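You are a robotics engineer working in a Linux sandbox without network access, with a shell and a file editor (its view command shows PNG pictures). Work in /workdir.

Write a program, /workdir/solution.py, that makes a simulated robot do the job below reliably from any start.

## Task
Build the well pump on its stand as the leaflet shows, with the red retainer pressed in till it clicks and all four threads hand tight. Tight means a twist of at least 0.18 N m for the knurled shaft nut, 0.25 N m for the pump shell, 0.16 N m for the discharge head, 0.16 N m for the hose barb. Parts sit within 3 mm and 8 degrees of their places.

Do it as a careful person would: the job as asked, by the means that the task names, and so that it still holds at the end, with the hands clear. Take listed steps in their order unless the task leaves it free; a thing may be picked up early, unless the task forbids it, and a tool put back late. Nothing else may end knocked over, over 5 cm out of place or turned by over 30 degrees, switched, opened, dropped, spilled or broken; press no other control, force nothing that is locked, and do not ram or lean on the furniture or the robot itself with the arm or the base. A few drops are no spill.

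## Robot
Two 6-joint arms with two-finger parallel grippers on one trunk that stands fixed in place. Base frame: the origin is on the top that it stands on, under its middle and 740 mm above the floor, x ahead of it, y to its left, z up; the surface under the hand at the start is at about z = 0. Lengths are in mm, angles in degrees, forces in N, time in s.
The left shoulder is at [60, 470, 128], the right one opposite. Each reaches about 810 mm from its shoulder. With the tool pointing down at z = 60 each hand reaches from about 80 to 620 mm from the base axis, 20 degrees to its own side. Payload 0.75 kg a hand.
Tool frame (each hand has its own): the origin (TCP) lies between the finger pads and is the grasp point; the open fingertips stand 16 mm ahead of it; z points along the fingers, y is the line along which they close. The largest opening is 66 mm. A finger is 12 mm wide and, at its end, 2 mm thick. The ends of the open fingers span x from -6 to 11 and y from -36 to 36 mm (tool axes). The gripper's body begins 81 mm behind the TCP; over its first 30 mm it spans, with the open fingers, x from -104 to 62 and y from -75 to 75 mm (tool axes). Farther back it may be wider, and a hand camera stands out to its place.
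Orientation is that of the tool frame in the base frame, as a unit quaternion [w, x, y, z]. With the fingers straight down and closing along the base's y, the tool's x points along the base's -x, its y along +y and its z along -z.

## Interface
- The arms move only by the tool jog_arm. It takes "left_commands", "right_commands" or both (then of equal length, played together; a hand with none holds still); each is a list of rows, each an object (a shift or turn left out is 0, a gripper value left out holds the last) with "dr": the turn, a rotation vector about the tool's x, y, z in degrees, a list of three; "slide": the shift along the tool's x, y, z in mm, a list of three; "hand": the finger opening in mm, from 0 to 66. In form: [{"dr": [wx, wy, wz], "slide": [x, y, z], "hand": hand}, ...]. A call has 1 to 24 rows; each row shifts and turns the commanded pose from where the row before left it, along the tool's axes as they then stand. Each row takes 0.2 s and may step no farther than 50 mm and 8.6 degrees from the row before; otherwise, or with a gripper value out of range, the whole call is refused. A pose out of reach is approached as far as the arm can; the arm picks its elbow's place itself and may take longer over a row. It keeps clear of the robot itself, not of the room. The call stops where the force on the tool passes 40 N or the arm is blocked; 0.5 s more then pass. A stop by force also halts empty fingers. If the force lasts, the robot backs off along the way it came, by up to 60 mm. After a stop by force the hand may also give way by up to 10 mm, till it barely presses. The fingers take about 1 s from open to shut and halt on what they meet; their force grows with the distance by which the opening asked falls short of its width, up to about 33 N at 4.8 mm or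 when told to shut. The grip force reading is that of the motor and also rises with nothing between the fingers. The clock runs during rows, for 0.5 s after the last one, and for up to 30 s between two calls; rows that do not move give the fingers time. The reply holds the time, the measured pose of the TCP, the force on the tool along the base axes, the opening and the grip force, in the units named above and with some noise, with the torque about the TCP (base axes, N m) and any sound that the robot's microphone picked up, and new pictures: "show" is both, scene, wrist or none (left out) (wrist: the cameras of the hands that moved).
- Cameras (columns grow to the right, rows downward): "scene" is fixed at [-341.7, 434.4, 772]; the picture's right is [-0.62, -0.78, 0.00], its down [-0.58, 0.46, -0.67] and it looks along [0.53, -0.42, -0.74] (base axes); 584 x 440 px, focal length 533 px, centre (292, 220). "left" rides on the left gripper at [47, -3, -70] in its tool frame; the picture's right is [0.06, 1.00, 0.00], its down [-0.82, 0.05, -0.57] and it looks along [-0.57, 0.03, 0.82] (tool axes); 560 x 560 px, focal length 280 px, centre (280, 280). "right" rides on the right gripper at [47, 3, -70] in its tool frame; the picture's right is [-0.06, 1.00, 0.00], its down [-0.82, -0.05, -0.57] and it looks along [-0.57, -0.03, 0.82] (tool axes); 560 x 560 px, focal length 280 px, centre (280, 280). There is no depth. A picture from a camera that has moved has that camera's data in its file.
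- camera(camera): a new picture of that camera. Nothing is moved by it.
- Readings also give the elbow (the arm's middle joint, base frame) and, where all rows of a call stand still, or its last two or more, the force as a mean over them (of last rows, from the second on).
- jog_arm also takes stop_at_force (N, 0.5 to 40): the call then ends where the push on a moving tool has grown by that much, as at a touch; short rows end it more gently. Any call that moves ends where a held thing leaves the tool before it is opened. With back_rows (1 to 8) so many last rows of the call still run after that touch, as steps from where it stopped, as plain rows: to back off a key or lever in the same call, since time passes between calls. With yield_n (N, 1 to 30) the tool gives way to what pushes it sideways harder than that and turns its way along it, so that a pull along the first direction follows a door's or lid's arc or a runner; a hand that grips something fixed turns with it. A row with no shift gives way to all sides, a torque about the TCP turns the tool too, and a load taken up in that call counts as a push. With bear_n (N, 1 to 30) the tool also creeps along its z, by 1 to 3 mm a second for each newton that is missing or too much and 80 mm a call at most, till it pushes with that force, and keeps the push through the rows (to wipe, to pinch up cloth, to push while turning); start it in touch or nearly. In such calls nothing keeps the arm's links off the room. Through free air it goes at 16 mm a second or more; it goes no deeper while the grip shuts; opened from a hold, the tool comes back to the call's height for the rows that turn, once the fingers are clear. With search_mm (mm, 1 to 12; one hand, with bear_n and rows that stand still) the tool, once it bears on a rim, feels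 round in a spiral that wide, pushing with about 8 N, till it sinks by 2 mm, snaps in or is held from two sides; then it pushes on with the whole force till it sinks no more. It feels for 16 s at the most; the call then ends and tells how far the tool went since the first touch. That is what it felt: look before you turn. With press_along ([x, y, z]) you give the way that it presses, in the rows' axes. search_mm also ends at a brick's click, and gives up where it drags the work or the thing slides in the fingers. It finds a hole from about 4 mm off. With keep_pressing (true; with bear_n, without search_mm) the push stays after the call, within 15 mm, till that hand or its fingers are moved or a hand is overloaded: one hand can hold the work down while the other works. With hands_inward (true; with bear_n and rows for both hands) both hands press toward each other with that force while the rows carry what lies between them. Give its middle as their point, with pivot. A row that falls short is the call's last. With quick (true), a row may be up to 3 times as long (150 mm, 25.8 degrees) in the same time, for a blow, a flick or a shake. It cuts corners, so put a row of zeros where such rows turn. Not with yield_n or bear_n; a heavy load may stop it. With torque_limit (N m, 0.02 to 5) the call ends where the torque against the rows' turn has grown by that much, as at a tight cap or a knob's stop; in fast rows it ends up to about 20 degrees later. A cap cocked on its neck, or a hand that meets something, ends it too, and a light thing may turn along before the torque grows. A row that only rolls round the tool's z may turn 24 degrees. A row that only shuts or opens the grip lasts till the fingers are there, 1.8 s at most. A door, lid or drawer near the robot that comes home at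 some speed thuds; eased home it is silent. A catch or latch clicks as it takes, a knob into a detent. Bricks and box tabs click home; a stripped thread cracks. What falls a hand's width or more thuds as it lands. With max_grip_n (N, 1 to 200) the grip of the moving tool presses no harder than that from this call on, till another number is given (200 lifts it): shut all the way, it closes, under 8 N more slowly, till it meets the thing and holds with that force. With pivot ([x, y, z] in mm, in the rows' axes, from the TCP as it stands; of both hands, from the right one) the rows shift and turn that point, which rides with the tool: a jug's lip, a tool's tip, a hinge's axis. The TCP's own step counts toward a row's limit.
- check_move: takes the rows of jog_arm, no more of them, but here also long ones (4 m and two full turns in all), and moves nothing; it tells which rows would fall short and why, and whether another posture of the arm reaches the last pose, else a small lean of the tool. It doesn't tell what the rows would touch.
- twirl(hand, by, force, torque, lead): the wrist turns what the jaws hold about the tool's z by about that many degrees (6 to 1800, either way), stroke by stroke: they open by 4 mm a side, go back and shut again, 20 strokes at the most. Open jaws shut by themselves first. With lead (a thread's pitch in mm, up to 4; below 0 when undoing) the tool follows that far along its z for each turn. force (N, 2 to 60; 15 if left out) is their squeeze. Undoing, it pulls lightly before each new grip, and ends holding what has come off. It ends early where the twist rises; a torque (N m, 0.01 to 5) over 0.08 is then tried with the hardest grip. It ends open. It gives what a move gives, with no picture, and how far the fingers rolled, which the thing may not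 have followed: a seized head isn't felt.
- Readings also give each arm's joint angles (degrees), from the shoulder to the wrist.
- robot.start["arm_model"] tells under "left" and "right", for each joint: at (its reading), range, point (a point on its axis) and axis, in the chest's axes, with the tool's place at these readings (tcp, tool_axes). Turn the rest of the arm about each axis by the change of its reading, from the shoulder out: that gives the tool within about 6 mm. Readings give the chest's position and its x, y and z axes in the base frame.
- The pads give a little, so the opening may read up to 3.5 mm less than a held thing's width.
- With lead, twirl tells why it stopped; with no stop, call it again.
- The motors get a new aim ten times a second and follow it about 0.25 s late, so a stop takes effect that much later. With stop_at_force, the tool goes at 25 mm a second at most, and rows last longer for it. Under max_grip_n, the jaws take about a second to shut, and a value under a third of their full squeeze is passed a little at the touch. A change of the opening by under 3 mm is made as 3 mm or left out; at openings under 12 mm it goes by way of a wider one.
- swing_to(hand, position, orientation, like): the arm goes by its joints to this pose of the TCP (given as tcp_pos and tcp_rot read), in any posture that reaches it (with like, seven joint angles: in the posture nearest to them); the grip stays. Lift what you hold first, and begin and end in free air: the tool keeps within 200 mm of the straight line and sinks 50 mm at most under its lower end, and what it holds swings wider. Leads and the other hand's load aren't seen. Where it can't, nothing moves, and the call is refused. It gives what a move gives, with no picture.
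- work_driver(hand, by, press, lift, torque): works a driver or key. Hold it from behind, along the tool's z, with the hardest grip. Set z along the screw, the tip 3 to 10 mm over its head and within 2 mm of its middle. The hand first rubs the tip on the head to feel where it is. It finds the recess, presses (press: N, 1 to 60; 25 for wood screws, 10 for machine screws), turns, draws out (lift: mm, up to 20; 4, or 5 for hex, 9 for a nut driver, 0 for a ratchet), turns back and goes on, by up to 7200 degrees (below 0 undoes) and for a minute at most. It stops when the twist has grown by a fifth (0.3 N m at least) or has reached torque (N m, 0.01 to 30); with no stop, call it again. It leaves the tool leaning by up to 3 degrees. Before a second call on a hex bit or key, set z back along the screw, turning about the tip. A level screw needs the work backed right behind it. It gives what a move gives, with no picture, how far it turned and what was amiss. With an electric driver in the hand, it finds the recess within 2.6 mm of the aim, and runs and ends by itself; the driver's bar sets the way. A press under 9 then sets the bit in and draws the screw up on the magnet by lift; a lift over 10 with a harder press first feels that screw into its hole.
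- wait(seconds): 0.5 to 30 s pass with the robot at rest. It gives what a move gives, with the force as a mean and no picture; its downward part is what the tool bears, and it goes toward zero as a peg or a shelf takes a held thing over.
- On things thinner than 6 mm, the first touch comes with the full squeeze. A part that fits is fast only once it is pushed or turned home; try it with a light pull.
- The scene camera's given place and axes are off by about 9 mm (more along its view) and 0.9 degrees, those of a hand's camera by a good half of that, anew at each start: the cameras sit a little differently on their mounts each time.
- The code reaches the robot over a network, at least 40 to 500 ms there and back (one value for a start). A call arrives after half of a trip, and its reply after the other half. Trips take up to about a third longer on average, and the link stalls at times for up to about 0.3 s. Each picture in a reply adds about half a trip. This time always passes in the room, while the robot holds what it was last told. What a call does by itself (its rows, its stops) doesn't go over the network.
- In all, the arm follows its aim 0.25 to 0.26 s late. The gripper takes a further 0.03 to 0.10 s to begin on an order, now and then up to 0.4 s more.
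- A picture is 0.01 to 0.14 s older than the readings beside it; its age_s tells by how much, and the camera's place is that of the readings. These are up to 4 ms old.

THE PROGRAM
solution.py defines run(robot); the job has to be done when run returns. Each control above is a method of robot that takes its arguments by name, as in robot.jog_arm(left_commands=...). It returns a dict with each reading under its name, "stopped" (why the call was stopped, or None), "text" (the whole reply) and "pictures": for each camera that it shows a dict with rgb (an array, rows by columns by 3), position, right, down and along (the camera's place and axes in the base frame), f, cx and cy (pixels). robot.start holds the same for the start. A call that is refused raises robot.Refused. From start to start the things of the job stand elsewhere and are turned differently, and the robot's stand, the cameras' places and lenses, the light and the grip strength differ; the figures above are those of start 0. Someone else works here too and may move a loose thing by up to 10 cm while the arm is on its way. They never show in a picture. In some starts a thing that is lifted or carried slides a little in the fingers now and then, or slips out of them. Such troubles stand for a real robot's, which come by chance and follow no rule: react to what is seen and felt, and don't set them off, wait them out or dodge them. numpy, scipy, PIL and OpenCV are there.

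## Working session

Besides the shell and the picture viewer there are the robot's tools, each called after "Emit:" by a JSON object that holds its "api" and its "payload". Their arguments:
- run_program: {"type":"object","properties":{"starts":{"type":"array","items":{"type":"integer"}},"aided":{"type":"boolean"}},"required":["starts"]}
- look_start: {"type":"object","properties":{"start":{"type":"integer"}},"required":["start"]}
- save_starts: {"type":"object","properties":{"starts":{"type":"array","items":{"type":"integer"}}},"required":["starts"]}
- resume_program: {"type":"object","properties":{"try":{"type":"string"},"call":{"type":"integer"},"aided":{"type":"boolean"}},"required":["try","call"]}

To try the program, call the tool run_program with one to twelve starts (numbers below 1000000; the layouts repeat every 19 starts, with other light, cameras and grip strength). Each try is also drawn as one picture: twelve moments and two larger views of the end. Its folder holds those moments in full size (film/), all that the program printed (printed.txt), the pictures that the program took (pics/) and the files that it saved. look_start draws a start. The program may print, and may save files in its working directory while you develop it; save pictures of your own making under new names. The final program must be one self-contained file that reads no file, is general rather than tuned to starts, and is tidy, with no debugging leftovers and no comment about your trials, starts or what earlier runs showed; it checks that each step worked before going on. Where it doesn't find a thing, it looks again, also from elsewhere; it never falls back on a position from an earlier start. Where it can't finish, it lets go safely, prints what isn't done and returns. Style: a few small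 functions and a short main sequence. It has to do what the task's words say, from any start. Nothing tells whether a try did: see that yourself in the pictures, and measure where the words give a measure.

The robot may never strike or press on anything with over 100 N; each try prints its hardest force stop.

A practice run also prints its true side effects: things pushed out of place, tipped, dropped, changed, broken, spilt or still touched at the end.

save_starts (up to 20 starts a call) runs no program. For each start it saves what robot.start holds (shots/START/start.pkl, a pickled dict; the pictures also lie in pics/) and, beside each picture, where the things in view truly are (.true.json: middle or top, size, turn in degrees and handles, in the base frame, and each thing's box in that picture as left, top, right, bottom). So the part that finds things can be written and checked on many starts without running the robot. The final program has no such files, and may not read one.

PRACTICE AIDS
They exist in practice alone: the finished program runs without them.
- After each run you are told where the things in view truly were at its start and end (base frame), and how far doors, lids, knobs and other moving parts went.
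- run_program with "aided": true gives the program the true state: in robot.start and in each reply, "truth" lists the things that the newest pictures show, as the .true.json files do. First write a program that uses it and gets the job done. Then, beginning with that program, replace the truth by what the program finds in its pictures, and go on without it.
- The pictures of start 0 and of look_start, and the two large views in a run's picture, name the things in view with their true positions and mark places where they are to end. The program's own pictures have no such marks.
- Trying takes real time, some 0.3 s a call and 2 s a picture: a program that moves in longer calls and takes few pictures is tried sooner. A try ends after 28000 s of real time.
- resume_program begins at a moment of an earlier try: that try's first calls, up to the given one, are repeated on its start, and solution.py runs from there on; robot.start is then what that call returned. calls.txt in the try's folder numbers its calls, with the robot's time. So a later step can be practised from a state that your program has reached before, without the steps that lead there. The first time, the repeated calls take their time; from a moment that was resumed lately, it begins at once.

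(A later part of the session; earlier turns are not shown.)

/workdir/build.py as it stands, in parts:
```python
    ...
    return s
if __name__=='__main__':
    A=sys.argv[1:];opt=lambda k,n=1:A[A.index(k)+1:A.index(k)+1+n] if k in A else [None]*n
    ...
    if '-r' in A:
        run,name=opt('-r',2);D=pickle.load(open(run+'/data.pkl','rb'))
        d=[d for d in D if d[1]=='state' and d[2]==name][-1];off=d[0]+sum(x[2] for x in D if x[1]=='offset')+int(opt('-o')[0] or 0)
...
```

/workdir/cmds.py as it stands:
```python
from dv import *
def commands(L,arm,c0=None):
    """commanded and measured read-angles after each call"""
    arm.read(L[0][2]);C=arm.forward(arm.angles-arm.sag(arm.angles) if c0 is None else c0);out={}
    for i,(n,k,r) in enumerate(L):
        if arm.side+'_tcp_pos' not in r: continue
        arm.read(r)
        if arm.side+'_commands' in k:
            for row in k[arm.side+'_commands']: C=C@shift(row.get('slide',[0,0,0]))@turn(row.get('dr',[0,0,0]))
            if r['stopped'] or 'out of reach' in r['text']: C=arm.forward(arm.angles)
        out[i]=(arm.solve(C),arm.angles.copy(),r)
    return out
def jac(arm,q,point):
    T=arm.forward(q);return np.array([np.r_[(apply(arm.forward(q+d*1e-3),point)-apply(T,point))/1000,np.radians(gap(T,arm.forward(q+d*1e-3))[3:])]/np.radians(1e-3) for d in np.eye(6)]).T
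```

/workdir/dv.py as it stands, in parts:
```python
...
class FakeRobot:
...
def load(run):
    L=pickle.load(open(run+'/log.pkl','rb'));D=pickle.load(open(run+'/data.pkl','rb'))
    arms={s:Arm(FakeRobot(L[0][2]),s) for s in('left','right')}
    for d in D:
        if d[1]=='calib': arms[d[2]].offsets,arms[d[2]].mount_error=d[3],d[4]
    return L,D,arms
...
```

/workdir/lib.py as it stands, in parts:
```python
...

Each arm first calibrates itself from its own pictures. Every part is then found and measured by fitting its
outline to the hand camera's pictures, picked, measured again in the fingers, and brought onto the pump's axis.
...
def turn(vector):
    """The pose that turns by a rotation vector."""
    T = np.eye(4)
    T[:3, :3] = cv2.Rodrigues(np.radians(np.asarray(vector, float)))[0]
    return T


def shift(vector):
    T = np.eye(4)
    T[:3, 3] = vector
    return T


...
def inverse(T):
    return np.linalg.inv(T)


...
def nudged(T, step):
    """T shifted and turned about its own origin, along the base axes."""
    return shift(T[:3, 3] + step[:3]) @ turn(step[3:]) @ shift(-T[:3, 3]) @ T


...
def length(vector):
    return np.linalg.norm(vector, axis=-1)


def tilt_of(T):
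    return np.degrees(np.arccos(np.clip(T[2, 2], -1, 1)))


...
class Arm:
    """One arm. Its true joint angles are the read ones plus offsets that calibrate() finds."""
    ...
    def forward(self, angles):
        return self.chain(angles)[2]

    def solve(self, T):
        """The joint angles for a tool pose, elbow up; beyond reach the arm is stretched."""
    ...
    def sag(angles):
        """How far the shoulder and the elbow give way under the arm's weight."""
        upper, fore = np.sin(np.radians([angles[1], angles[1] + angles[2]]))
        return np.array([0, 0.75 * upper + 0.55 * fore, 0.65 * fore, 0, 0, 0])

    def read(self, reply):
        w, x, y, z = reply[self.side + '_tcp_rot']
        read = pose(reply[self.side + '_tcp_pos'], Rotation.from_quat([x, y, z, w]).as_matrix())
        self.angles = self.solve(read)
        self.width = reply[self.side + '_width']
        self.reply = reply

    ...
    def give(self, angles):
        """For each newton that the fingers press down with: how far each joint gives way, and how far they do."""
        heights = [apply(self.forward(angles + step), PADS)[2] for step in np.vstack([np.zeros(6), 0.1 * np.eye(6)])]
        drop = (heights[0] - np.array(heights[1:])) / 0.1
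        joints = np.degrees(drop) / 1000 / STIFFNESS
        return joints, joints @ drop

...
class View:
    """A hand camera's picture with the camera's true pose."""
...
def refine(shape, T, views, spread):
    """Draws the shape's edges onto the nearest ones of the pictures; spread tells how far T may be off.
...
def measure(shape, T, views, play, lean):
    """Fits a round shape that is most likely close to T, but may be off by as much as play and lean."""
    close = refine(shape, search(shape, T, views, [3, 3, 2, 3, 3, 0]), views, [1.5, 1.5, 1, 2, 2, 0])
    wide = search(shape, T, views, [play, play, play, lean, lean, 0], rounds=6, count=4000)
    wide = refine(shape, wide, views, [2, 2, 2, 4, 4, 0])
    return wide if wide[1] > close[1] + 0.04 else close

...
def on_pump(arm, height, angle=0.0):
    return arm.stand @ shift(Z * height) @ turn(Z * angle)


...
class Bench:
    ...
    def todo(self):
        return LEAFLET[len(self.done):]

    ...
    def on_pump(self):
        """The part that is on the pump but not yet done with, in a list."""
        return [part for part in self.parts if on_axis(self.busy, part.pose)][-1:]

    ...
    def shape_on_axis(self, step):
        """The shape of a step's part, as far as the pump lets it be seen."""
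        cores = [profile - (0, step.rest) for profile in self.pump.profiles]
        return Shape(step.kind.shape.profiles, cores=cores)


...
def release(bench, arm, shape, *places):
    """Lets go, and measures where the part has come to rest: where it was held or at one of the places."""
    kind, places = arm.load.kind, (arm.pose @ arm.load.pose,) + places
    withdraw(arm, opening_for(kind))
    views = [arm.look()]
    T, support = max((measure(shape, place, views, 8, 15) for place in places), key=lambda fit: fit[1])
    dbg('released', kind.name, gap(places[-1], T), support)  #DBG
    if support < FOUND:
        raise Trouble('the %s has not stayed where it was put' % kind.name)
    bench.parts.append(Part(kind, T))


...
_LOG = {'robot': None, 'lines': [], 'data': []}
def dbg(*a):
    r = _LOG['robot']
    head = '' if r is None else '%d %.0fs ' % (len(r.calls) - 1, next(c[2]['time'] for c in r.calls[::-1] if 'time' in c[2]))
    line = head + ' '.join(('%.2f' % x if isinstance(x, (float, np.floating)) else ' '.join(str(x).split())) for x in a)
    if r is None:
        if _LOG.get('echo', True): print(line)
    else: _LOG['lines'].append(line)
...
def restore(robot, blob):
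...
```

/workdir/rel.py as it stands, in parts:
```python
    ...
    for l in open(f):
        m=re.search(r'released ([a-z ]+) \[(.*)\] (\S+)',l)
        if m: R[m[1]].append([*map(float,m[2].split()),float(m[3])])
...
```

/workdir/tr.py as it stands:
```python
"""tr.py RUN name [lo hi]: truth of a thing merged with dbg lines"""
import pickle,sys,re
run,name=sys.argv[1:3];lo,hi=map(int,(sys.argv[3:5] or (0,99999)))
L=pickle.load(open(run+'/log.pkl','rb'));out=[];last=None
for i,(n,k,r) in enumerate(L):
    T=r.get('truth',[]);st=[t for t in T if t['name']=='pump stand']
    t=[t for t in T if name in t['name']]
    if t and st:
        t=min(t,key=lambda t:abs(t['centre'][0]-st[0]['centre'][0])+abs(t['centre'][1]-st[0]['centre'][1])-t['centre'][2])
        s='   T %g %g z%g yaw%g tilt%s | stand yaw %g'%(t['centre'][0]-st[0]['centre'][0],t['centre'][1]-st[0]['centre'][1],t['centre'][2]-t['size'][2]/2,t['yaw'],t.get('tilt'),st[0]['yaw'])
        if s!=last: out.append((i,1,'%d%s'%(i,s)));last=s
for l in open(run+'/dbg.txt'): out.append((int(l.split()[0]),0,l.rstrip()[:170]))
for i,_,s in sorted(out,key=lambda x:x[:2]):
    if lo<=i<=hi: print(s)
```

```bash
cd /workdir && cat > tmp/q.py <<'E'
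import sys;sys.path.insert(0,'/workdir')
from cmds import *
for run in sys.argv[1:]:
    L=pickle.load(open(run+'/log.pkl','rb'));calls=[int(l.split()[0]) for l in open(run+'/dbg.txt') if ' twist ' in l]
    groups=np.split(np.array(calls),np.where(np.diff(calls)>1)[0]+1)
    for g,name in zip(groups,('nut','shell','head','barb')):
        side='left' if 'left_commands' in L[g[0]][1] else 'right'
        rows=[]
        for i in range(g[0]-2,g[-1]+3):
            r=L[i][2];T={t['name']:t['yaw'] for t in r.get('truth',[])}
            y=[v for k,v in T.items() if name in k]
            rows.append([r[side+'_joint angles'][-1]-L[g[0]-2][2][side+'_joint angles'][-1],r[side+'_ft_torque'][2]*100,r[side+'_width'],r[side+'_grip_force'],y[0] if y else 0,T.get('pump stand',0)])
        print(run[5:],name)
        for n,x in zip(('q','T','w','g','yaw','st'),np.array(rows).T):
            if n in('yaw','st') and np.ptp(x)==0: print('  ',n,'const',x[0]);continue
            if n=='g': print('   g',x.min(),x.max());continue
            print('  %3s'%n,' '.join('%4.1f'%v if n in'qw' else '%4.0f'%v for v in x))
E
OMP_NUM_THREADS=1 python tmp/q.py runs/037_start4 runs/037_start14; python - <<'E'
import pickle
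L=pickle.load(open('/workdir/runs/037_start4/log.pkl','rb'))
print(L[560][2]['text']);print([t for t in L[560][2]['truth'] if 'shell' in t['name']])
E
```

```text
037_start4 nut
    q  0.0 -0.1  2.2  5.0  7.8 11.1 13.9 16.8 19.6 22.5 25.6 25.5 25.5
    T   -6  -14    7   18   19   27   29   28   32   35   41   -4   -1
    w 25.4 25.4 25.1 25.1 25.1 25.1 25.1 25.1 25.1 25.1 25.1 25.1 42.2
   g 0.0 33.2
  yaw  162  162  162  161  160  157  154  152  150  148  145  145  145
   st const 19.0
037_start4 shell
    q  0.0  0.0  0.5  1.8  3.4  5.3  6.6  8.1  9.3 11.3 12.4 13.7 15.0 15.0 15.0
    T   12   -4   39   41   38   15   20   21   25   23   37   50   57   -4    0
    w 55.5 55.5 55.5 55.5 55.5 54.9 54.6 54.2 54.2 53.9 53.9 53.9 53.9 53.9 66.0
   g 0.1 33.2
  yaw  -77  -77  -77  -77  -78  -78  -78  -78  -78  -78  -78  -78  -79  -79  -79
   st const 18.0
037_start4 head
    q  0.0  0.0  0.3  1.9  3.3  4.9  6.2  7.6  9.3 10.4 12.1 13.9 13.9 13.6
    T   -8  -17   20   27   23   25   23   26   28   29   32   34  -16   -5
    w 54.2 54.2 54.2 54.2 54.2 53.9 53.6 53.6 53.6 53.6 53.6 53.6 53.6 65.7
   g 0.1 33.3
   yaw const 0.0
   st const 18.0
037_start4 barb
    q  0.0  0.0  0.5  1.9  1.9  1.9
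    T   -2    1   34   34    8   -2
    w 50.5 50.5 50.5 50.5 50.5 65.4
   g 0.1 33.3
   yaw const 0.0
   st const 18.0
037_start14 nut
    q  0.0  0.1  2.6  5.4  8.3 11.1 14.0 16.9 20.1 20.3 20.3
    T   -1  -11   16   20   27   29   33   34   39    4    2
    w 25.1 25.1 25.1 25.1 25.1 25.1 25.1 25.1 25.1 25.1 42.1
   g 0.0 33.6
  yaw   -5   -5   -5   -6   -9  -11  -13  -15  -18  -18  -18
   st const -98.0
037_start14 shell
    q  0.0  0.0  0.8  2.7  4.0  5.4  7.0  8.3  9.6 11.2 12.6 13.9 13.9 13.9
    T    9    1   33   21   20   20   17   17   28   39   52   59   -4   -1
    w 55.4 55.4 55.4 54.8 54.5 54.3 54.3 54.0 54.0 54.0 54.0 54.0 54.0 65.9
   g 0.0 33.1
  yaw -123 -123 -123 -123 -123 -123 -124 -124 -124 -125 -126 -127 -127 -127
   st const -98.0
037_start14 head
    q  0.0  0.0  0.9  2.3  3.7  5.4  6.5  8.2  9.8 10.8 12.4 12.4 12.4
    T   18    6   19   22   24   24   32   30   28   37   33    2   -4
    w 54.8 54.8 54.8 54.8 54.8 54.8 54.8 54.8 54.8 54.8 54.8 54.8 65.9
   g 0.0 33.6
   yaw const 0.0
   st const -99.0
time: 1122.9
left_tcp_pos: [199.6, 257.4, 256.1]
left_tcp_rot: [0.012, 0.267, 0.963, -0.01]
left_contact_force: [-0.1, 0.2, 0.1]
left_mean force: [0.08, -0.01, 0.03]
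left_ft_torque: [0.0, 0.04, -0.01]
left_width: 41.9
left_grip_force: 0.0
left_joint angles: [56.7, -20.7, 0.0, 105.8, 0.0, 93.3, 25.6]
left_elbow: [32.1, 512.1, 430.1]
right_tcp_pos: [213.9, -39.5, 185.4]
right_tcp_rot: [0.005, 0.78, -0.626, 0.014]
right_contact_force: [1.4, 4.0, 1.6]
right_mean force: [1.58, 3.38, 1.6]
right_ft_torque: [-0.1, 0.19, 0.38]
right_width: 55.5
right_grip_force: 32.6
right_joint angles: [70.9, 20.5, 0.0, 70.1, -1.3, 90.5, -31.6]
right_elbow: [112.7, -318.1, 387.9]
right joints allow a turn about the tool's z of: [200.0, -140.0]
chest position: [-0.1, 0.1, 128.0]
chest axes: [[1.0, 0.0, 0.0], [0.0, 1.0, 0.0], [0.0, 0.0, 1.0]]
[{'name': 'pump shell', 'centre': [210.0, -36.0, 122.0], 'size': [56.0, 56.0, 156.0], 'yaw': -78.0, 'tilt': 0, 'foot_top_z': [44.0, 200.0]}]
```

```bash
cd /workdir && python build.py && cat dv.py | head -40 && cat > seat.py <<'E'
"""offline: on-axis height scan at every release"""
import sys,re,pickle
from lib import *
import lib
lib._LOG['echo']=False
def cases(run):
    L=pickle.load(open(run+'/log.pkl','rb'));D=pickle.load(open(run+'/data.pkl','rb'))
    states=[d for d in D if d[1]=='state']
    for l in open(run+'/dbg.txt'):
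        if ' released ' not in l: continue
        i=int(l.split()[0]);st=[d for d in states if d[0]<=i][-1]
        nxt=[d for d in states if d[0]>i]
        b=restore(None,st[3]);r=L[i][2];side=list(r['pictures'])[0];arm=[a for a in b.arms if a.side==side][0];arm.read(r)
        step=b.todo[0]
        # stand as last measured
        for m in open(run+'/dbg.txt'):
            w=m.split()
            if st[0]<int(w[0])<i and w[2]=='stand':
                g=np.array(re.findall(r'\[(.*)\]',m)[0].split(),float)
                if abs(g[:2]).max()<20: arm.stand=nudged(arm.stand,np.r_[g[:2],0,0,0,g[2]])
        t=[t for t in r.get('truth',[]) if step.kind.name.split()[-1] in t['name']];s=[t for t in r['truth'] if t['name']=='pump stand']
        t=[x for x in t if s and np.hypot(*np.subtract(x['centre'],s[0]['centre'])[:2])<10]
        z=max((x['foot_top_z'][0] for x in t),default=np.nan)
        yield i,b,arm,step,View(arm,arm.angles,arm.width,r['pictures'][side]),z
if __name__=='__main__':
  for run in sys.argv[1:]:
    out=[]
    for i,b,arm,step,view,z in cases(run):
        shape=b.shape_on_axis(step);T0=on_pump(arm,step.rest)
        T,s=measure(shape,T0,[view],8,15);a=(inverse(T0)@T)
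        sc=[refine(shape,on_pump(arm,step.rest+dz),[view],[0.6,0.6,1,0.7,0.7,0]) for dz in range(-6,13,2)]
        Tb,sb=max(sc,key=lambda f:f[1]);c=inverse(T0)@Tb
        print('%s %4d %-9s true %+.0f | free %+.1f %.1f t%.0f %.2f | axis %+.1f %.1f %.2f |'%(run[-7:],i,step.kind.name[-9:],z-step.rest,a[2,3],length(a[:2,3]),tilt_of(a),s,c[2,3],length(c[:2,3]),sb),' '.join('%2.0f'%(100*f[1]) for f in sc))
E
OMP_NUM_THREADS=1 python seat.py runs/037_start1 runs/037_start2 > tmp/s1.txt & OMP_NUM_THREADS=1 python seat.py runs/037_start4 runs/037_start14 runs/037_start11 > tmp/s2.txt; wait; cat tmp/s1.txt tmp/s2.txt | grep -v -E "impeller|diffuser" | sort -k3,4 -s; cat tmp/s1.txt tmp/s2.txt | grep -E "impeller|diffuser" | awk 'NR%5==0'
```

```text
"""offline helpers"""
import pickle,sys,json,glob,re
import lib
from lib import *
class FakeRobot:
    def __init__(s,start): s.start=start
def load(run):
    L=pickle.load(open(run+'/log.pkl','rb'));D=pickle.load(open(run+'/data.pkl','rb'))
    arms={s:Arm(FakeRobot(L[0][2]),s) for s in('left','right')}
    for d in D:
        if d[1]=='calib': arms[d[2]].offsets,arms[d[2]].mount_error=d[3],d[4]
    return L,D,arms
class Lazy:
    def __init__(s,*a): s.a=a
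    def __call__(s): return View(*s.a)
def shots(L,arm,lo=1,hi=1e9):
    out={};arm.angles=np.zeros(6)
    for i,(n,k,r) in enumerate(L):
        if arm.side+'_tcp_pos' in r: arm.read(r)
        if lo<=i<=hi and arm.side in r.get('pictures',{}): out[i]=Lazy(arm,arm.angles.copy(),arm.width,r['pictures'][arm.side])
    return out
def truth(s):
    T={}
    for f in glob.glob(f'shots/{s}/pics/*.true.json'):
        for t in json.load(open(f))['things']: T[(t['name'],tuple(t['centre']))]=t
    return list(T.values())
def crop(view,shape,T,size=300,draw=True,pad=1.3,others=()):
    c=apply(T,[0,0,shape.height/2]);u=view.project(c);R=np.hypot(shape.radius,shape.height/2)*pad*view.f/max(((c-view.eye)@view.camera[:3,2]),30)
    s=size/2/R;M=np.array([[-s,0,size/2+s*u[0]],[0,-s,size/2+s*u[1]]])
    im=cv2.warpAffine(view.rgb,M,(size,size),flags=cv2.INTER_CUBIC)[...,::-1].copy()
    if draw:
        for sh,TT,col in ((shape,T,(0,255,0)),)+tuple(others):
          for v,p,n in sightings(sh,TT,[view]):
            for q in v.project(p+TT[:3,3])@M[:,:2].T+M[:,2]: cv2.circle(im,tuple((q*16).round().astype(int)),10,col,-1,cv2.LINE_AA,4)
    return im
def label(im,t): cv2.putText(im,t,(3,14),0,.45,(0,0,0),3);cv2.putText(im,t,(3,14),0,.45,(255,255,255),1);return im
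def tile(ims,cols,out='tmp/m.png'):
    h=max(i.shape[0] for i in ims);w=max(i.shape[1] for i in ims);W=np.zeros((h*((len(ims)+cols-1)//cols),w*cols,3),np.uint8)
    for j,i in enumerate(ims): W[h*(j//cols):h*(j//cols)+i.shape[0],w*(j%cols):w*(j%cols)+i.shape[1]]=i
    cv2.imwrite(out,W)
_start1  559 arge head true +nan | free +0.6 0.5 t0 0.66 | axis +0.5 0.4 0.66 | 29 30 33 66 63 38 30 29 23 25
_start2  540 arge head true +nan | free -0.1 0.6 t0 0.71 | axis -0.1 0.5 0.71 | 23 27 62 71 68 34 25 23 17 26
_start4  586 arge head true +nan | free -0.6 1.1 t0 0.67 | axis -0.3 0.8 0.53 | 26 25 25 53 51 30 24 22 23 22
start14  581 arge head true +nan | free -0.5 0.1 t0 0.66 | axis -0.4 0.1 0.66 | 28 30 65 66 59 33 27 27 22 25
_start1  698 hose barb true +nan | free +1.4 0.3 t0 0.67 | axis +1.5 0.2 0.67 | 30 31 34 66 67 33 26 25 23 24
_start4  810 hose barb true +nan | free +0.7 1.5 t1 0.62 | axis +3.7 0.1 0.34 | 25 26 27 33 27 34 29 27 29 29
_start1  347 ng sleeve true +nan | free -10.9 0.9 t8 0.52 | axis -5.8 0.2 0.38 | 38 34 36 33 22 22 22 24 19 20
_start2  337 ng sleeve true +nan | free -3.7 10.4 t6 0.39 | axis -0.2 0.1 0.31 | 23 18 25 31 18 21 16 17 17 10
_start2  356 ng sleeve true +0 | free -2.2 0.9 t3 0.56 | axis +0.0 0.3 0.54 | 31 27 45 54 50 41 37 28 26 26
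_start4  375 ng sleeve true +nan | free -8.4 5.9 t2 0.44 | axis -4.2 0.0 0.24 | 22 24 18 23 14 15 12 12 16 17
start14  384 ng sleeve true +nan | free -11.5 1.0 t2 0.48 | axis -6.1 0.1 0.28 | 28 20 22 26 22 14 10 15 11 14
start11  375 ng sleeve true +nan | free -6.5 7.7 t5 0.38 | axis -1.4 0.3 0.31 | 14 17 31 31 17 16 15 17 13 18
start11  390 ng sleeve true +0 | free +0.3 1.1 t2 0.61 | axis +1.8 0.5 0.41 | 23 29 35 41 41 31 19 27 24 27
_start1  670 retainer  true +nan | free +1.0 0.4 t2 0.67 | axis +0.3 0.1 0.64 | 44 34 49 64 62 49 36 22 31 26
_start4  764 retainer  true +nan | free -0.3 1.4 t1 0.71 | axis +1.5 0.6 0.41 | 20 30 31 33 41 36 37 30 22 20
_start1  367 shaft nut true +nan | free -7.4 2.4 t13 0.36 | axis -5.9 0.2 0.26 | 26 23 24 26 25 17 11 12 12 12
_start1  382 shaft nut true +0 | free +0.5 0.9 t0 0.61 | axis +2.0 0.2 0.61 | 28 30 30 59 61 53 42 38 28 29
_start2  385 shaft nut true +0 | free -0.5 1.7 t1 0.56 | axis +1.7 0.0 0.59 | 21 22 24 58 59 47 21 20 20 27
_start4  406 shaft nut true +nan | free -10.0 3.8 t18 0.36 | axis -6.1 0.1 0.22 | 22 18 16 13 12 15 11 12 15  9
_start4  425 shaft nut true +0 | free +0.6 0.4 t1 0.63 | axis +0.5 0.0 0.60 | 25 28 27 60 20 21 14 17 13 15
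start14  398 shaft nut true +nan | free +6.6 8.1 t6 0.37 | axis -6.0 0.0 0.30 | 30 24 25 19 21 25 21 24 18 18
start14  411 shaft nut true +0 | free +0.2 0.6 t4 0.61 | axis +0.3 0.3 0.57 | 32 25 42 57 52 47 40 30 30 28
_start1  477 ump shell true +nan | free +5.9 9.2 t1 0.43 | axis -6.0 0.0 0.14 | 14 12 12 12 11 10 11 13 12 13
_start1  502 ump shell true +0 | free +0.9 0.5 t0 0.71 | axis +0.8 0.4 0.70 | 55 63 54 70 70 59 54 52 50 53
_start2  481 ump shell true +0 | free +0.6 0.6 t0 0.71 | axis +0.6 0.4 0.70 | 59 63 62 70 69 58 54 50 51 50
_start4  521 ump shell true +0 | free -0.7 1.4 t1 0.57 | axis +0.9 0.3 0.67 | 52 53 53 52 67 51 49 49 47 46
start14  515 ump shell true +0 | free -0.9 1.4 t1 0.68 | axis +0.9 0.1 0.71 | 58 61 59 71 71 61 56 54 52 52
_start1  639 ve poppet true +0 | free +0.2 0.4 t0 0.70 | axis -0.1 0.3 0.70 | 41 55 64 70 67 47 47 45 44 44
_start2  634 ve poppet true +0 | free +1.0 1.0 t1 0.79 | axis +0.4 0.6 0.74 | 42 44 49 74 71 62 52 51 45 42
_start4  652 ve poppet true +0 | free -0.7 0.5 t0 0.66 | axis +0.0 0.4 0.69 | 38 53 64 69 66 44 43 44 44 33
start14  644 ve poppet true +0 | free -0.1 0.4 t0 0.65 | axis +1.8 0.2 0.69 | 39 43 51 66 69 55 54 51 44 41
_start1  176 impeller  true -20 | free -4.8 8.3 t7 0.26 | axis -1.9 0.2 0.17 | 16 14 17 13 13 12 11  9 11 13
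_start1  311 diffuser  true -20 | free -1.9 1.5 t2 0.33 | axis -0.1 0.3 0.29 | 20 21 20 29 20 18 15 17 16 14
_start2  180 impeller  true -20 | free -3.0 5.4 t3 0.19 | axis -6.0 0.0 0.18 | 18 17 17  8 13 12 11  8 10  7
_start2  312 diffuser  true -20 | free -13.0 1.1 t5 0.40 | axis -6.0 0.1 0.20 | 20 18 20 17 15 16 12 12 14 12
_start4  207 impeller  true -20 | free -8.1 3.8 t14 0.28 | axis -6.3 0.1 0.18 | 18 13 15 18 15 14 13 13 14 13
_start4  353 diffuser  true -20 | free -0.6 0.4 t3 0.30 | axis -0.0 0.2 0.27 | 21 20 18 27 18 20 18 17 16 17
start14  213 impeller  true -20 | free -9.0 5.3 t6 0.28 | axis -6.3 0.1 0.20 | 20 15 19 16 15 13 14 12 11 15
start14  362 diffuser  true -20 | free -1.5 3.2 t1 0.32 | axis -0.0 0.2 0.28 | 23 20 20 28 19 17 18 18 20 14
start11  189 impeller  true -20 | free -3.1 6.9 t16 0.19 | axis -1.8 0.2 0.17 | 12 14 17 13 13 11  9 10  7 14
start11  353 diffuser  true -20 | free -14.8 3.6 t6 0.38 | axis +0.1 0.2 0.24 | 17 16 12 24 12 14 14 14 13 13
```

```bash
cd /workdir && sed -i 's/if d\[0\]<=i\]\[-1\]/if d[0]<i][-1]/' seat.py && (OMP_NUM_THREADS=1 python seat.py runs/037_start1 runs/037_start2 > tmp/s1.txt & OMP_NUM_THREADS=1 python seat.py runs/037_start4 runs/037_start14 runs/037_start11 > tmp/s2.txt; wait); cat tmp/s1.txt tmp/s2.txt | grep -E "sleeve|screen|nut" | sort -k3,4 -s; cat tmp/s1.txt tmp/s2.txt | grep -E "impeller|diffuser" | cut -d'|' -f1-3 | awk '{print $3,$5,$8,$9,$10,$11,"|",$14,$16}' | paste - - - 
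```

```text
_start1   56 et screen true +0 | free +0.2 0.4 t0 0.68 | axis +0.2 0.3 0.66 | 35 32 44 66 44 33 45 39 41 39
_start2   60 et screen true +0 | free +0.2 0.5 t0 0.59 | axis +0.2 0.4 0.57 | 44 31 33 57 52 43 49 43 37 46
_start4   82 et screen true +0 | free -0.7 1.7 t1 0.56 | axis -0.1 0.7 0.51 | 33 23 37 51 47 39 34 36 36 32
start14   75 et screen true +0 | free +0.7 0.8 t1 0.56 | axis +0.3 0.3 0.52 | 37 23 35 52 45 34 35 43 39 46
start11   59 et screen true +0 | free +1.2 1.2 t0 0.60 | axis -5.6 0.6 0.42 | 42 31 30 31 28 37 37 38 34 26
_start1  367 ng sleeve true +0 | free +2.0 1.5 t3 0.68 | axis -0.1 0.4 0.65 | 30 52 62 65 46 36 26 30 37 35
_start2  356 ng sleeve true +0 | free -2.2 0.9 t3 0.56 | axis +0.0 0.3 0.54 | 31 27 45 54 50 41 37 28 26 26
_start4  406 ng sleeve true +0 | free +0.8 0.5 t2 0.69 | axis +0.0 0.3 0.63 | 19 30 49 63 40 33 29 28 30 36
start14  398 ng sleeve true +0 | free +0.3 0.6 t2 0.60 | axis +0.2 0.3 0.56 | 29 34 39 56 52 42 41 28 26 32
start11  390 ng sleeve true +0 | free +0.3 1.1 t2 0.61 | axis +1.8 0.5 0.41 | 23 29 35 41 41 31 19 27 24 27
_start1  382 shaft nut true +0 | free +0.5 0.9 t0 0.61 | axis +2.0 0.2 0.61 | 28 30 30 59 61 53 42 38 28 29
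_start2  385 shaft nut true +0 | free -0.5 1.7 t1 0.56 | axis +1.7 0.0 0.59 | 21 22 24 58 59 47 21 20 20 27
_start4  425 shaft nut true +0 | free +0.6 0.4 t1 0.63 | axis +0.5 0.0 0.60 | 25 28 27 60 20 21 14 17 13 15
start14  411 shaft nut true +0 | free +0.2 0.6 t4 0.61 | axis +0.3 0.3 0.57 | 32 25 42 57 52 47 40 30 30 28
impeller +0 +0.0 2.6 t1 0.58 | +1.2 0.55	diffuser +0 +0.8 0.8 t0 0.67 | +0.8 0.44	impeller +0 +0.0 0.7 t1 0.59 | +0.1 0.59
diffuser +0 -0.3 1.5 t0 0.57 | +0.3 0.47	impeller +0 +0.7 0.3 t1 0.59 | +0.1 0.61	diffuser +0 +0.0 1.2 t0 0.53 | +0.5 0.47
impeller +0 -0.3 0.5 t1 0.58 | -0.4 0.57	diffuser +0 +0.3 1.0 t0 0.54 | +1.1 0.49	impeller +0 -0.3 0.6 t0 0.69 | -0.4 0.68
diffuser +0 -0.3 0.6 t1 0.57 | -0.1 0.57	impeller +0 +0.2 0.8 t1 0.52 | +0.5 0.55	diffuser +0 -0.8 1.7 t3 0.53 | +1.4 0.53
impeller +0 +0.6 0.2 t1 0.56 | +0.5 0.56	diffuser +0 -0.3 2.0 t1 0.52 | +0.3 0.35	impeller +0 +1.3 0.4 t1 0.52 | +1.6 0.49
diffuser +0 -0.5 2.2 t1 0.51 | +0.5 0.45	impeller +0 +0.6 1.0 t1 0.54 | +0.0 0.51	diffuser +0 +0.5 0.1 t0 0.52 | -0.0 0.53
impeller +0 +0.5 0.8 t1 0.68 | +1.1 0.68	diffuser +0 +0.5 0.0 t1 0.50 | +0.2 0.50	impeller +0 -0.1 1.0 t0 0.57 | +0.3 0.59
diffuser +0 +0.2 1.1 t0 0.67 | +0.3 0.66	impeller +0 -0.2 1.0 t1 0.64 | +0.2 0.63	diffuser +0 -0.2 0.5 t2 0.56 | +0.2 0.45
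impeller +0 -0.1 0.4 t1 0.57 | -0.0 0.57	diffuser +0 +0.0 0.6 t1 0.49 | +0.1 0.46	impeller +0 -0.1 0.1 t1 0.61 | -0.1 0.62
diffuser +0 -0.3 0.4 t0 0.48 | -1.0 0.47	impeller +0 -0.3 1.0 t1 0.66 | -0.0 0.68	diffuser +0 -0.0 0.2 t1 0.58 | +0.0 0.53
impeller +0 +0.5 0.2 t0 0.59 | +0.3 0.58	diffuser +0 +0.7 0.8 t1 0.64 | +1.4 0.55	impeller +0 +0.0 0.6 t1 0.60 | +0.3 0.59
diffuser +0 -0.4 1.6 t1 0.55 | +0.2 0.54	impeller +0 +0.5 0.3 t1 0.54 | +0.1 0.55	diffuser +0 -0.4 0.3 t1 0.49 | -1.0 0.46
impeller +0 +0.5 0.6 t1 0.57 | +0.2 0.53	diffuser +0 -0.2 1.2 t1 0.53 | +0.2 0.47	impeller +0 -0.1 0.7 t0 0.66 | -0.4 0.66
diffuser +0 -0.2 0.4 t1 0.55 | +0.1 0.49	impeller +0 -0.6 3.1 t1 0.51 | +1.0 0.48	diffuser +0 +0.1 0.3 t0 0.58 | +0.1 0.59
impeller +0 -0.1 0.3 t0 0.56 | -0.0 0.55	diffuser +0 -0.7 1.4 t1 0.50 | -0.1 0.43	impeller +0 -0.0 1.3 t2 0.45 | +1.7 0.40
diffuser +0 -0.4 2.1 t0 0.43 | +0.4 0.32	impeller +0 +0.1 0.9 t1 0.57 | +0.4 0.54	diffuser +0 -0.6 3.0 t2 0.45 | +4.2 0.21
impeller +0 -0.0 0.2 t1 0.65 | +0.0 0.65	diffuser +0 -1.0 2.0 t1 0.46 | +0.2 0.44	
```

```bash
cd /workdir && cat cmds.py; cat > tmp/q.py <<'E'
import sys;sys.path.insert(0,'/workdir')
from cmds import *
np.set_printoptions(precision=2,suppress=True,linewidth=200)
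E
ls runs | wc -l; du -sh runs; df -h /workdir | tail -1
```

```text
from dv import *
def commands(L,arm,c0=None):
    """commanded and measured read-angles after each call"""
    arm.read(L[0][2]);C=arm.forward(arm.angles-arm.sag(arm.angles) if c0 is None else c0);out={}
    for i,(n,k,r) in enumerate(L):
        if arm.side+'_tcp_pos' not in r: continue
        arm.read(r)
        if arm.side+'_commands' in k:
            for row in k[arm.side+'_commands']: C=C@shift(row.get('slide',[0,0,0]))@turn(row.get('dr',[0,0,0]))
            if r['stopped'] or 'out of reach' in r['text']: C=arm.forward(arm.angles)
        out[i]=(arm.solve(C),arm.angles.copy(),r)
    return out
def jac(arm,q,point):
    T=arm.forward(q);return np.array([np.r_[(apply(arm.forward(q+d*1e-3),point)-apply(T,point))/1000,np.radians(gap(T,arm.forward(q+d*1e-3))[3:])]/np.radians(1e-3) for d in np.eye(6)]).T
53
3.0G	runs
/dev/vda        252G  4.7G   77G   6% /
```

```bash
cd /workdir && cat > tmp/q.py <<'E'
import sys;sys.path.insert(0,'/workdir')
from cmds import *
np.set_printoptions(precision=2,suppress=True,linewidth=200)
for s in (1,2,4,11,14):
    run='runs/037_start%d'%s;L=pickle.load(open(run+'/log.pkl','rb'))
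    D=pickle.load(open(run+'/data.pkl','rb'));s0=[d[0] for d in D if d[1]=='state'][0]
    for side in('right','left'):
        arm=Arm(FakeRobot(L[0][2]),side);C=commands(L,arm);idx=sorted(C)
        rows=[]
        for a,b in zip(idx,idx[1:]):
            k=L[b][1].get(side+'_commands')
            if not k or L[b][2]['stopped']: continue
            c,q,r=C[b]
            # direction of last motion per joint from rows
            T=arm.forward(C[a][0]);path=[C[a][0]]
            for row in k: T=T@shift(row.get('slide',[0,0,0]))@turn(row.get('dr',[0,0,0]));path.append(arm.solve(T))
            d=np.diff(path,axis=0);d=d[abs(d).max(1)>1e-6]
            if len(d)<2: continue
            sg=np.where((abs(d[-2:].sum(0))>1.5)&(np.sign(d[-1])==np.sign(d[-2])),np.sign(d[-1]),0)
            free=L[b][1].get('show')=='wrist' and r[side+'_width']>20 and r[side+'_grip_force']<3
            if free: rows.append(np.r_[b,sg,q-c-arm.sag(q)])
        rows=np.array(rows)
        for name,R in (('tour',rows[rows[:,0]<=s0]),('all ',rows)):
            h=[];o=[];sd=[]
            for j in range(6):
                m=R[:,1+j]!=0;A=np.c_[-R[m,1+j],np.ones(m.sum())]
                x=np.linalg.lstsq(A,R[m,7+j],rcond=None)[0];h.append(x[0]);o.append(x[1]);sd.append((R[m,7+j]-A@x).std())
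            print(s,side[0],name,len(R),'h',np.array(h),'off',np.array(o),'sd',np.array(sd))
E
OMP_NUM_THREADS=1 python tmp/q.py
```

```text
1 r tour 10 h [0.26 0.24 0.41 0.3  0.19 0.38] off [-0.05 -0.24  0.05  0.2  -0.07 -0.12] sd [0.12 0.14 0.12 0.15 0.07 0.12]
1 r all  50 h [0.25 0.71 0.19 0.26 0.   0.14] off [-0.59 -0.34 -0.44  0.4  -0.15 -1.39] sd [0.64 0.69 0.71 0.58 0.72 1.28]
1 l tour 10 h [0.25 0.16 0.54 0.29 0.18 0.47] off [ 0.04 -0.16  0.1  -0.06  0.05 -0.12] sd [0.11 0.03 0.13 0.33 0.13 0.27]
1 l all  64 h [0.25 0.48 0.51 0.26 0.08 0.38] off [ 0.06 -0.02  0.06 -0.04 -0.06 -0.05] sd [0.24 0.31 0.24 0.34 0.33 0.3 ]
2 r tour 10 h [0.43 0.15 0.49 0.43 0.13 0.41] off [ 0.11 -0.15 -0.17 -0.01  0.2   0.16] sd [0.15 0.05 0.1  0.35 0.15 0.37]
2 r all  115 h [0.19 0.61 0.52 0.09 0.19 0.26] off [-0.53 -0.46 -0.5   0.34  0.03 -1.4 ] sd [0.58 0.53 0.41 0.64 0.36 1.19]
2 l tour 10 h [0.43 0.17 0.44 0.17 0.04 0.22] off [-0.01 -0.17  0.14 -0.09 -0.13 -0.01] sd [0.14 0.05 0.11 0.22 0.11 0.18]
2 l all  53 h [0.39 0.61 0.42 0.22 0.05 0.23] off [ 0.05  0.45 -0.25 -0.16 -0.02  0.1 ] sd [0.17 0.22 0.36 0.21 0.26 0.24]
4 r tour 10 h [0.21 0.1  0.49 0.21 0.1  0.18] off [ 0.08 -0.1  -0.23  0.01  0.09  0.01] sd [0.31 0.05 0.2  0.2  0.19 0.27]
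4 r all  149 h [0.08 0.58 0.5  0.09 0.08 0.32] off [-0.47 -0.7  -0.35  0.37 -0.21 -0.94] sd [0.43 0.46 0.35 0.39 0.38 0.63]
4 l tour 10 h [0.21 0.19 0.42 0.1  0.12 0.19] off [-0.08 -0.19  0.02 -0.07 -0.05 -0.06] sd [0.18 0.02 0.23 0.22 0.11 0.19]
4 l all  44 h [0.24 0.64 0.51 0.2  0.02 0.35] off [-0.16  0.7  -0.25 -0.11  0.02  0.01] sd [0.23 0.31 0.29 0.24 0.26 0.29]
11 r tour 10 h [0.34 0.22 0.45 0.15 0.15 0.32] off [-0.01 -0.22  0.16 -0.04 -0.03 -0.1 ] sd [0.07 0.06 0.12 0.22 0.15 0.18]
11 r all  12 h [0.34 0.3  0.45 0.17 0.13 0.32] off [-0.01 -0.3   0.16 -0.06 -0.05 -0.1 ] sd [0.06 0.24 0.12 0.21 0.14 0.17]
11 l tour 10 h [0.21 0.11 0.41 0.21 0.15 0.32] off [ 0.01 -0.11 -0.   -0.06  0.15  0.02] sd [0.13 0.05 0.23 0.19 0.19 0.18]
11 l all  115 h [0.28 0.5  0.49 0.15 0.11 0.32] off [ 0.1   0.26  0.26 -0.17 -0.34  0.13] sd [0.22 0.29 0.33 0.22 0.34 0.28]
14 r tour 22 h [0.32 0.43 0.55 0.21 0.21 0.26] off [-0.02  0.08 -0.08  0.    0.05 -0.05] sd [0.19 0.15 0.17 0.2  0.22 0.16]
14 r all  126 h [0.24 0.61 0.45 0.11 0.16 0.33] off [-0.49 -0.39 -0.52  0.51 -0.02 -1.13] sd [0.42 0.39 0.41 0.49 0.42 0.71]
14 l tour 10 h [0.29 0.27 0.49 0.2  0.16 0.29] off [ 0.03 -0.27  0.02 -0.11  0.13  0.08] sd [0.07 0.12 0.15 0.14 0.13 0.15]
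14 l all  66 h [0.28 0.59 0.43 0.24 0.12 0.31] off [ 0.07 -0.08 -0.07 -0.21  0.2   0.15] sd [0.25 0.22 0.32 0.22 0.35 0.32]
```

```bash
cd /workdir && cat > tmp/q.py <<'E'
import sys;sys.path.insert(0,'/workdir')
from cmds import *
from scipy.optimize import least_squares
np.set_printoptions(precision=2,suppress=True,linewidth=200)
ALL=[]
for s in (1,2,4,11,14):
    run='runs/037_start%d'%s;L=pickle.load(open(run+'/log.pkl','rb'))
    contact={int(l.split()[0]) for l in open(run+'/dbg.txt') if l.split()[2] in('press','twist','stroke','back')}
    for side in('right','left'):
        arm=Arm(FakeRobot(L[0][2]),side);C=commands(L,arm);idx=sorted(C);seg=0;rows=[]
        for a,b in zip(idx,idx[1:]):
            k=L[b][1].get(side+'_commands')
            if not k: continue
            if L[b][2]['stopped'] or 'out of reach' in L[b][2]['text']: seg+=1;continue
            c,q,r=C[b]
            T=arm.forward(C[a][0]);path=[C[a][0]]
            for row in k: T=T@shift(row.get('slide',[0,0,0]))@turn(row.get('dr',[0,0,0]));path.append(arm.solve(T))
            d=np.diff(path,axis=0);d=d[abs(d).max(1)>1e-6]
            if len(d)<2 or b in contact: continue
            moved=q-C[a][1]
            sg=np.where((abs(d[-2:].sum(0))>0.6)&(np.sign(d[-1])==np.sign(d[-2]))&(abs(moved)>0.8),np.sign(d[-1]),0)
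            rows.append(np.r_[seg,sg,q-c,q,abs(d[-1])])
        ALL.append((s,side,np.array(rows)))
pickle.dump(ALL,open('tmp/fr.pkl','wb'))
E
OMP_NUM_THREADS=1 python tmp/q.py; cat > tmp/q2.py <<'E'
import pickle,numpy as np
np.set_printoptions(precision=2,suppress=True,linewidth=200)
ALL=pickle.load(open('/workdir/tmp/fr.pkl','rb'))
for j in (0,1,2,3,4):
  print('joint',j)
  for s,side,R in ALL:
    R=R[R[:,1+j]!=0];seg=R[:,0];sg=R[:,1+j];e=R[:,7+j];q=R[:,13:19];v=R[:,19+j]
    up,fo=np.sin(np.radians(q[:,1])),np.sin(np.radians(q[:,1]+q[:,2]))
    if j==1: load=abs(0.75*up+0.55*fo);cols=[up,fo,-sg,-sg*load]
    elif j==2: cols=[fo,-sg]
    else: cols=[-sg]
    cols.append(-sg*np.minimum(v,3))
    U=[u for u in np.unique(seg)];A=np.c_[np.array(cols).T,(seg[:,None]==np.array(U)[None])*1.0]
    w=np.ones(len(e))
    for _ in range(10):
        x=np.linalg.lstsq(A*w[:,None],e*w,rcond=None)[0];r=e-A@x;w=1/np.sqrt(1+(r/0.3)**2)
    if j in(1,2) or side=='left': print('  ',s,side[0],len(e),x[:len(cols)],'mad %.2f'%np.median(abs(r)))
E
python tmp/q2.py
```

```text
joint 0
   1 l 56 [ 0.22 -0.  ] mad 0.13
   2 l 47 [0.25 0.07] mad 0.12
   4 l 41 [ 0.33 -0.06] mad 0.12
   11 l 89 [0.18 0.05] mad 0.11
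   14 l 57 [ 0.36 -0.03] mad 0.13
joint 1
   1 r 63 [ 0.48 -0.54  0.36  0.45 -0.02] mad 0.22
   1 l 82 [1.05 1.15 0.11 0.61 0.04] mad 0.13
   2 r 99 [ 0.18 -0.13  0.56 -0.09  0.03] mad 0.22
   2 l 79 [ 0.66  0.88  0.13  0.71 -0.01] mad 0.17
   4 r 122 [0.6  0.14 0.4  0.15 0.04] mad 0.20
   4 l 77 [1.58 0.05 0.3  0.47 0.01] mad 0.14
   11 r 14 [ 1.05  1.95 -0.2   1.32 -0.07] mad 0.07
   11 l 121 [ 0.72  0.25 -0.21  1.2  -0.03] mad 0.13
   14 r 104 [0.72 0.63 0.48 0.05 0.04] mad 0.15
   14 l 90 [ 0.98  1.59 -0.05  0.93 -0.04] mad 0.16
joint 2
   1 r 78 [ 1.    0.48 -0.06] mad 0.21
   1 l 103 [0.78 0.41 0.07] mad 0.16
   2 r 124 [0.48 0.47 0.05] mad 0.26
   2 l 96 [0.68 0.47 0.02] mad 0.25
   4 r 151 [0.68 0.43 0.07] mad 0.23
   4 l 83 [1.25 0.38 0.04] mad 0.23
   11 r 14 [-0.21  0.53 -0.05] mad 0.11
   11 l 140 [1.68 0.27 0.11] mad 0.19
   14 r 124 [-0.05  0.38  0.05] mad 0.20
   14 l 92 [-0.26  0.5   0.01] mad 0.19
joint 3
   1 l 64 [0.11 0.03] mad 0.18
   2 l 55 [0.06 0.08] mad 0.16
   4 l 52 [0.08 0.07] mad 0.19
   11 l 106 [0.14 0.02] mad 0.12
   14 l 74 [0.13 0.07] mad 0.15
joint 4
   1 l 112 [0.01 0.06] mad 0.21
   2 l 96 [ 0.18 -0.03] mad 0.19
   4 l 91 [0.09 0.01] mad 0.22
   11 l 144 [-0.02  0.06] mad 0.24
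   14 l 101 [0.14 0.  ] mad 0.23
```

```bash
cd /workdir && python tr.py runs/037_start2 poppet 586 634 | cut -c1-135; python - <<'E'
import sys;sys.path.insert(0,'/workdir')
from cmds import *
np.set_printoptions(precision=2,suppress=True,linewidth=200)
L=pickle.load(open('runs/037_start2/log.pkl','rb'));arm=Arm(FakeRobot(L[0][2]),'right');C=commands(L,arm)
for i in range(585,608):
    if i in C:
        c,q,r=C[i];print(i,q[:5].round(1),(q-c-arm.sag(q))[:5],r.get('right_mean force'),arm.give(q)[1].round(2))
E
```

```text
586 1311s gripped 10.50 [-0.27 -0.24 0.18 0.01 -0.26 0.18]
586   T -22 -159 z8 yaw139 tilt1 | stand yaw -159
587 1313s fitting 3.54 280 204 [ 73.44 32.1 45.42 0.17 102.46 13.29]
587   T -23 -159 z53 yaw139 tilt1 | stand yaw -159
588 1317s load [ 0.45 0.7 -0.77 0.19 -0.2 -0.01] 0.66 10.50
588 1317s stand [0.29 0.13 0.05] 0.63
588 1317s fitting 4.25 290 204 [ 73.3 32.48 44.98 0.34 102.73 3.14]
588   T -2 0 z245 yaw170 tilt1 | stand yaw -159
589 1320s trim [-0.41 -1.02 3.55] [ 0.73 -0.14 0.17]
589   T 1 1 z224 yaw180 tilt1 | stand yaw -159
590 1321s trim [-0.48 -0.68 7.15] [ 0.73 -0.13 0.11]
590   T 1 1 z221 yaw180 tilt1 | stand yaw -159
591 1322s trim [ 0.07 0.11 -2.98] [-0.24 -0.19 -0.46]
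591   T 0 0 z231 yaw-180 tilt0 | stand yaw -159
592 1324s trim [-1.73 0.16 1.93] [0.04 0.21 0.48]
592   T 2 0 z226 yaw179 tilt0 | stand yaw -159
593   T 0 -2 z225 yaw180 tilt1 | stand yaw -159
594 1327s press [ 1.51 0.83 219.19] [0.15 0.07 0.03] 1.95 [1.22, 2.23, 3.73]
594   T 1 2 z219 yaw180 tilt0 | stand yaw -159
595 1329s press [ 1.88 0.95 212.36] [0.3 0.02 0.06] 3.36 [1.43, 3.15, 5.28]
595   T 1 2 z212 yaw180 tilt0 | stand yaw -159
596 1331s press [ 2.08 1.25 212.12] [ 1.4 -0.32 0.03] 8.85 [0.45, 0.69, 9.55]
596 1331s CAUGHT 212.12 204
596   T 1 2 z212 yaw180 tilt1 | stand yaw -159
597   T 1 2 z214 yaw180 tilt1 | stand yaw -159
598 1334s back 10.17 [-1.19, -4.7, -2.93]
598   T 1 1 z224 yaw180 tilt0 | stand yaw -159
599 1336s back 10.78 [-1.57, -5.07, -3.47]
599   T 1 2 z235 yaw180 tilt0 | stand yaw -159
600 1336s load [ 0.71 0.42 -0.54 -0.84 0.76 -0.01] 0.69 10.50
600 1336s stand [-0.14 -0.09 -0.02] 0.59
601 1339s trim [-2.64 -3.85 -7.47] [-1.71 0.42 0.04]
601   T 3 3 z224 yaw180 tilt2 | stand yaw -159
602 1340s trim [ 0.33 1.96 -4.11] [-0.18 0.28 -0.21]
602   T 1 1 z222 yaw176 tilt13 | stand yaw -159
603 1341s trim [ 0.65 2.17 -3.94] [-0.32 -0.11 -0.13]
603   T 1 1 z222 yaw175 tilt14 | stand yaw -159
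604 1342s trim [ 0.69 2.23 -3.96] [-0.23 -0.04 -0.12]
606 1346s press [ -1.6 -1.23 220.87] [ 0.66 -0.36 0.16] 5.72 [-0.05, -2.76, 15.72]
607 1348s press [ -2.08 -1.35 220.78] [ 0.66 -0.37 0.09] 8.94 [-2.19, -5.82, 17.37]
607 1348s CAUGHT 220.78 204
607   T 1 1 z221 yaw175 tilt15 | stand yaw -159
609 1351s back 2.99 [-1.89, -5.31, -3.13]
609   T 1 3 z224 yaw175 tilt14 | stand yaw -159
610 1353s back 3.18 [-1.75, -4.92, -3.06]
610   T 0 3 z227 yaw175 tilt14 | stand yaw -159
611 1353s load [ 4.1 -1.7 -1.99 2.79 1.55 -0.05] 0.43 10.60
611 1353s stand [-0.28 -0.19 0.04] 0.64
612 1355s trim [1.78 3.38 1.32] [ 1.05 -0.41 -0.29]
612   T 1 4 z223 yaw175 tilt13 | stand yaw -159
613 1356s trim [1.06 2.31 1.04] [ 0.43 -0.16 -0.21]
613   T 2 4 z223 yaw174 tilt11 | stand yaw -159
614 1358s trim [-0.09 -1.07 0.2 ] [-0.42 0.21 0.2 ]
614   T 2 6 z224 yaw172 tilt6 | stand yaw -159
615 1359s trim [-0.32 -1.68 0.13] [-0.58 0.23 0.04]
617 1362s press [ 1.75 1.3 225.45] [ 1.6 -0.48 0.17] 5.53 [-0.92, -0.68, 10.05]
618 1364s press [ 1.66 1.65 225.24] [ 1.6 -0.48 0.17] 8.88 [-1.44, -2.62, 16.97]
618 1364s CAUGHT 225.24 204
619   T 2 6 z224 yaw172 tilt5 | stand yaw -159
620 1368s back 3.83 [-1.84, -6.01, -3.63]
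620   T 2 7 z228 yaw173 tilt3 | stand yaw -159
621 1370s back 4.82 [-1.49, -4.02, -3.28]
621   T 3 7 z232 yaw172 tilt3 | stand yaw -159
622 1370s load [-4.17 1.58 0.81 -2.13 -2.61 -0.02] 0.69 10.60
622 1370s stand [ 0.31 0.14 -0.06] 0.58
622   T 3 7 z233 yaw172 tilt3 | stand yaw -159
623 1372s trim [-2.92 -4.18 1.51] [-0.76 0.36 0.07]
623   T 2 4 z228 yaw172 tilt0 | stand yaw -159
624 1373s trim [ 0.75 -1.72 1.3 ] [ 0.15 -0.1 -0.21]
624   T -1 2 z228 yaw172 tilt1 | stand yaw -159
625 1374s trim [ 0.68 -1.3 1.27] [ 0.31 -0.13 -0.2 ]
626 1376s trim [1.12 2.84 0.67] [ 1.29 -0.12 -0.08]
626   T -2 -2 z229 yaw172 tilt2 | stand yaw -159
627   T -1 2 z229 yaw172 tilt1 | stand yaw -159
628 1379s press [ 0.24 0.99 216.52] [-0.35 0.49 -0.04] -2.74 [1.8, 6.14, 2.95]
628   T -1 2 z216 yaw172 tilt1 | stand yaw -159
629 1381s press [ 0.56 0.32 212.08] [ 0.93 -0.3 0.02] 2.97 [1.09, 4.75, 7.41]
629   T 0 1 z211 yaw172 tilt0 | stand yaw -159
630 1383s press [ 0.97 -0.07 204.88] [ 0.21 -0.12 0.15] 4.13 [1.03, 0.49, 12.68]
630   T 0 1 z204 yaw172 tilt0 | stand yaw -159
631 1385s press [ 1.22 -0.03 204.78] [ 0.99 -0.41 0.04] 8.50 [2.08, 3.11, 13.15]
634 1390s released valve poppet [-1.03 -0.03 3.65 0.89 0.53 0.04] 0.62
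634 1390s TROUBLE the valve poppet is not home
585 [ 68.4   9.6 115.5   3.5  53.3] [-1.14 -1.16 -0.92 -0.03 -0.1 ] [0.46, 0.65, 1.45] 0.79
586 [ 68.4   9.8 115.6   3.5  53.3] [-1.09 -0.94 -0.86  0.03 -0.06] [0.74, 0.1, 4.29] 0.79
587 [ 68.6   5.1 111.    3.3  62.8] [-0.89 -0.27  0.11 -0.18 -0.22] None 0.85
588 [ 73.3  35.2  32.2   3.2 111.1] [ 0.32 -1.45  0.18 -0.03 -0.29] [-0.97, -2.97, -2.54] 1.5
589 [ 72.9  35.1  36.6   3.6 108.1] [ 0.34  0.36 -1.56 -0.18  0.59] None 1.52
590 [ 72.9  34.6  38.    3.6 107.1] [ 0.33 -0.07 -0.87 -0.27  0.17] None 1.53
591 [ 72.7  34.2  36.7   3.9 108. ] [ 0.18 -0.04 -0.52  0.1   0.29] None 1.52
592 [ 72.8  34.   37.9   3.4 107.1] [-0.31 -0.23 -0.89  0.16  0.11] None 1.53
593 [ 72.8  33.9  38.4   3.7 107.5] [-0.29 -0.41 -0.41 -0.35  0.12] None 1.51
594 [ 72.8  33.7  39.8   3.8 105.4] [-0.29  0.14 -1.87 -0.24  1.23] [1.22, 2.23, 3.73] 1.54
595 [ 72.8  33.1  42.1   3.7 103.5] [-0.28 -0.31 -1.59  0.09  0.81] [1.43, 3.15, 5.28] 1.55
596 [ 72.8  31.9  44.1   3.7 101.6] [-0.28 -1.31 -1.68  0.08  0.48] [0.45, 0.69, 9.55] 1.57
597 [ 72.8  31.9  43.7   3.7 102. ] [ 0.05 -0.83 -0.28 -0.15  0.61] None 1.56
598 [ 72.8  33.   40.    3.6 105. ] [-0.27 -1.72  0.32 -0.02 -0.23] [-1.19, -4.7, -2.93] 1.55
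599 [ 72.7  34.1  36.    3.8 107.8] [-0.32 -1.48 -0.2   0.14 -0.03] [-1.57, -5.07, -3.47] 1.54
601 [ 73.1  32.2  41.2   2.8 103.1] [-0.44 -0.7  -1.42  0.08 -0.03] None 1.58
602 [ 73.4  32.   42.2   2.5 103.9] [-0.33 -2.08 -1.49 -0.2  -0.05] None 1.54
603 [ 73.2  31.9  42.4   2.9 103.7] [ 0.11 -2.17 -1.32 -0.28  0.44] None 1.53
604 [ 73.2  31.9  42.3   2.8 103.8] [-0.49 -2.13 -0.18  0.14  0.53] None 1.53
605 [ 73.2  32.   42.3   2.8 103.9] [-0.5  -2.1  -0.23  0.14  0.55] [-1.62, -6.54, 4.92] 1.53
606 [ 73.4  31.4  43.2   2.6 103. ] [-0.36 -2.33 -1.8  -0.15  0.83] [-0.05, -2.76, 15.72] 1.54
607 [ 73.4  31.3  43.4   2.6 102.9] [ 0.19 -2.86 -1.95 -0.47  0.81] [-2.19, -5.82, 17.37] 1.54
```

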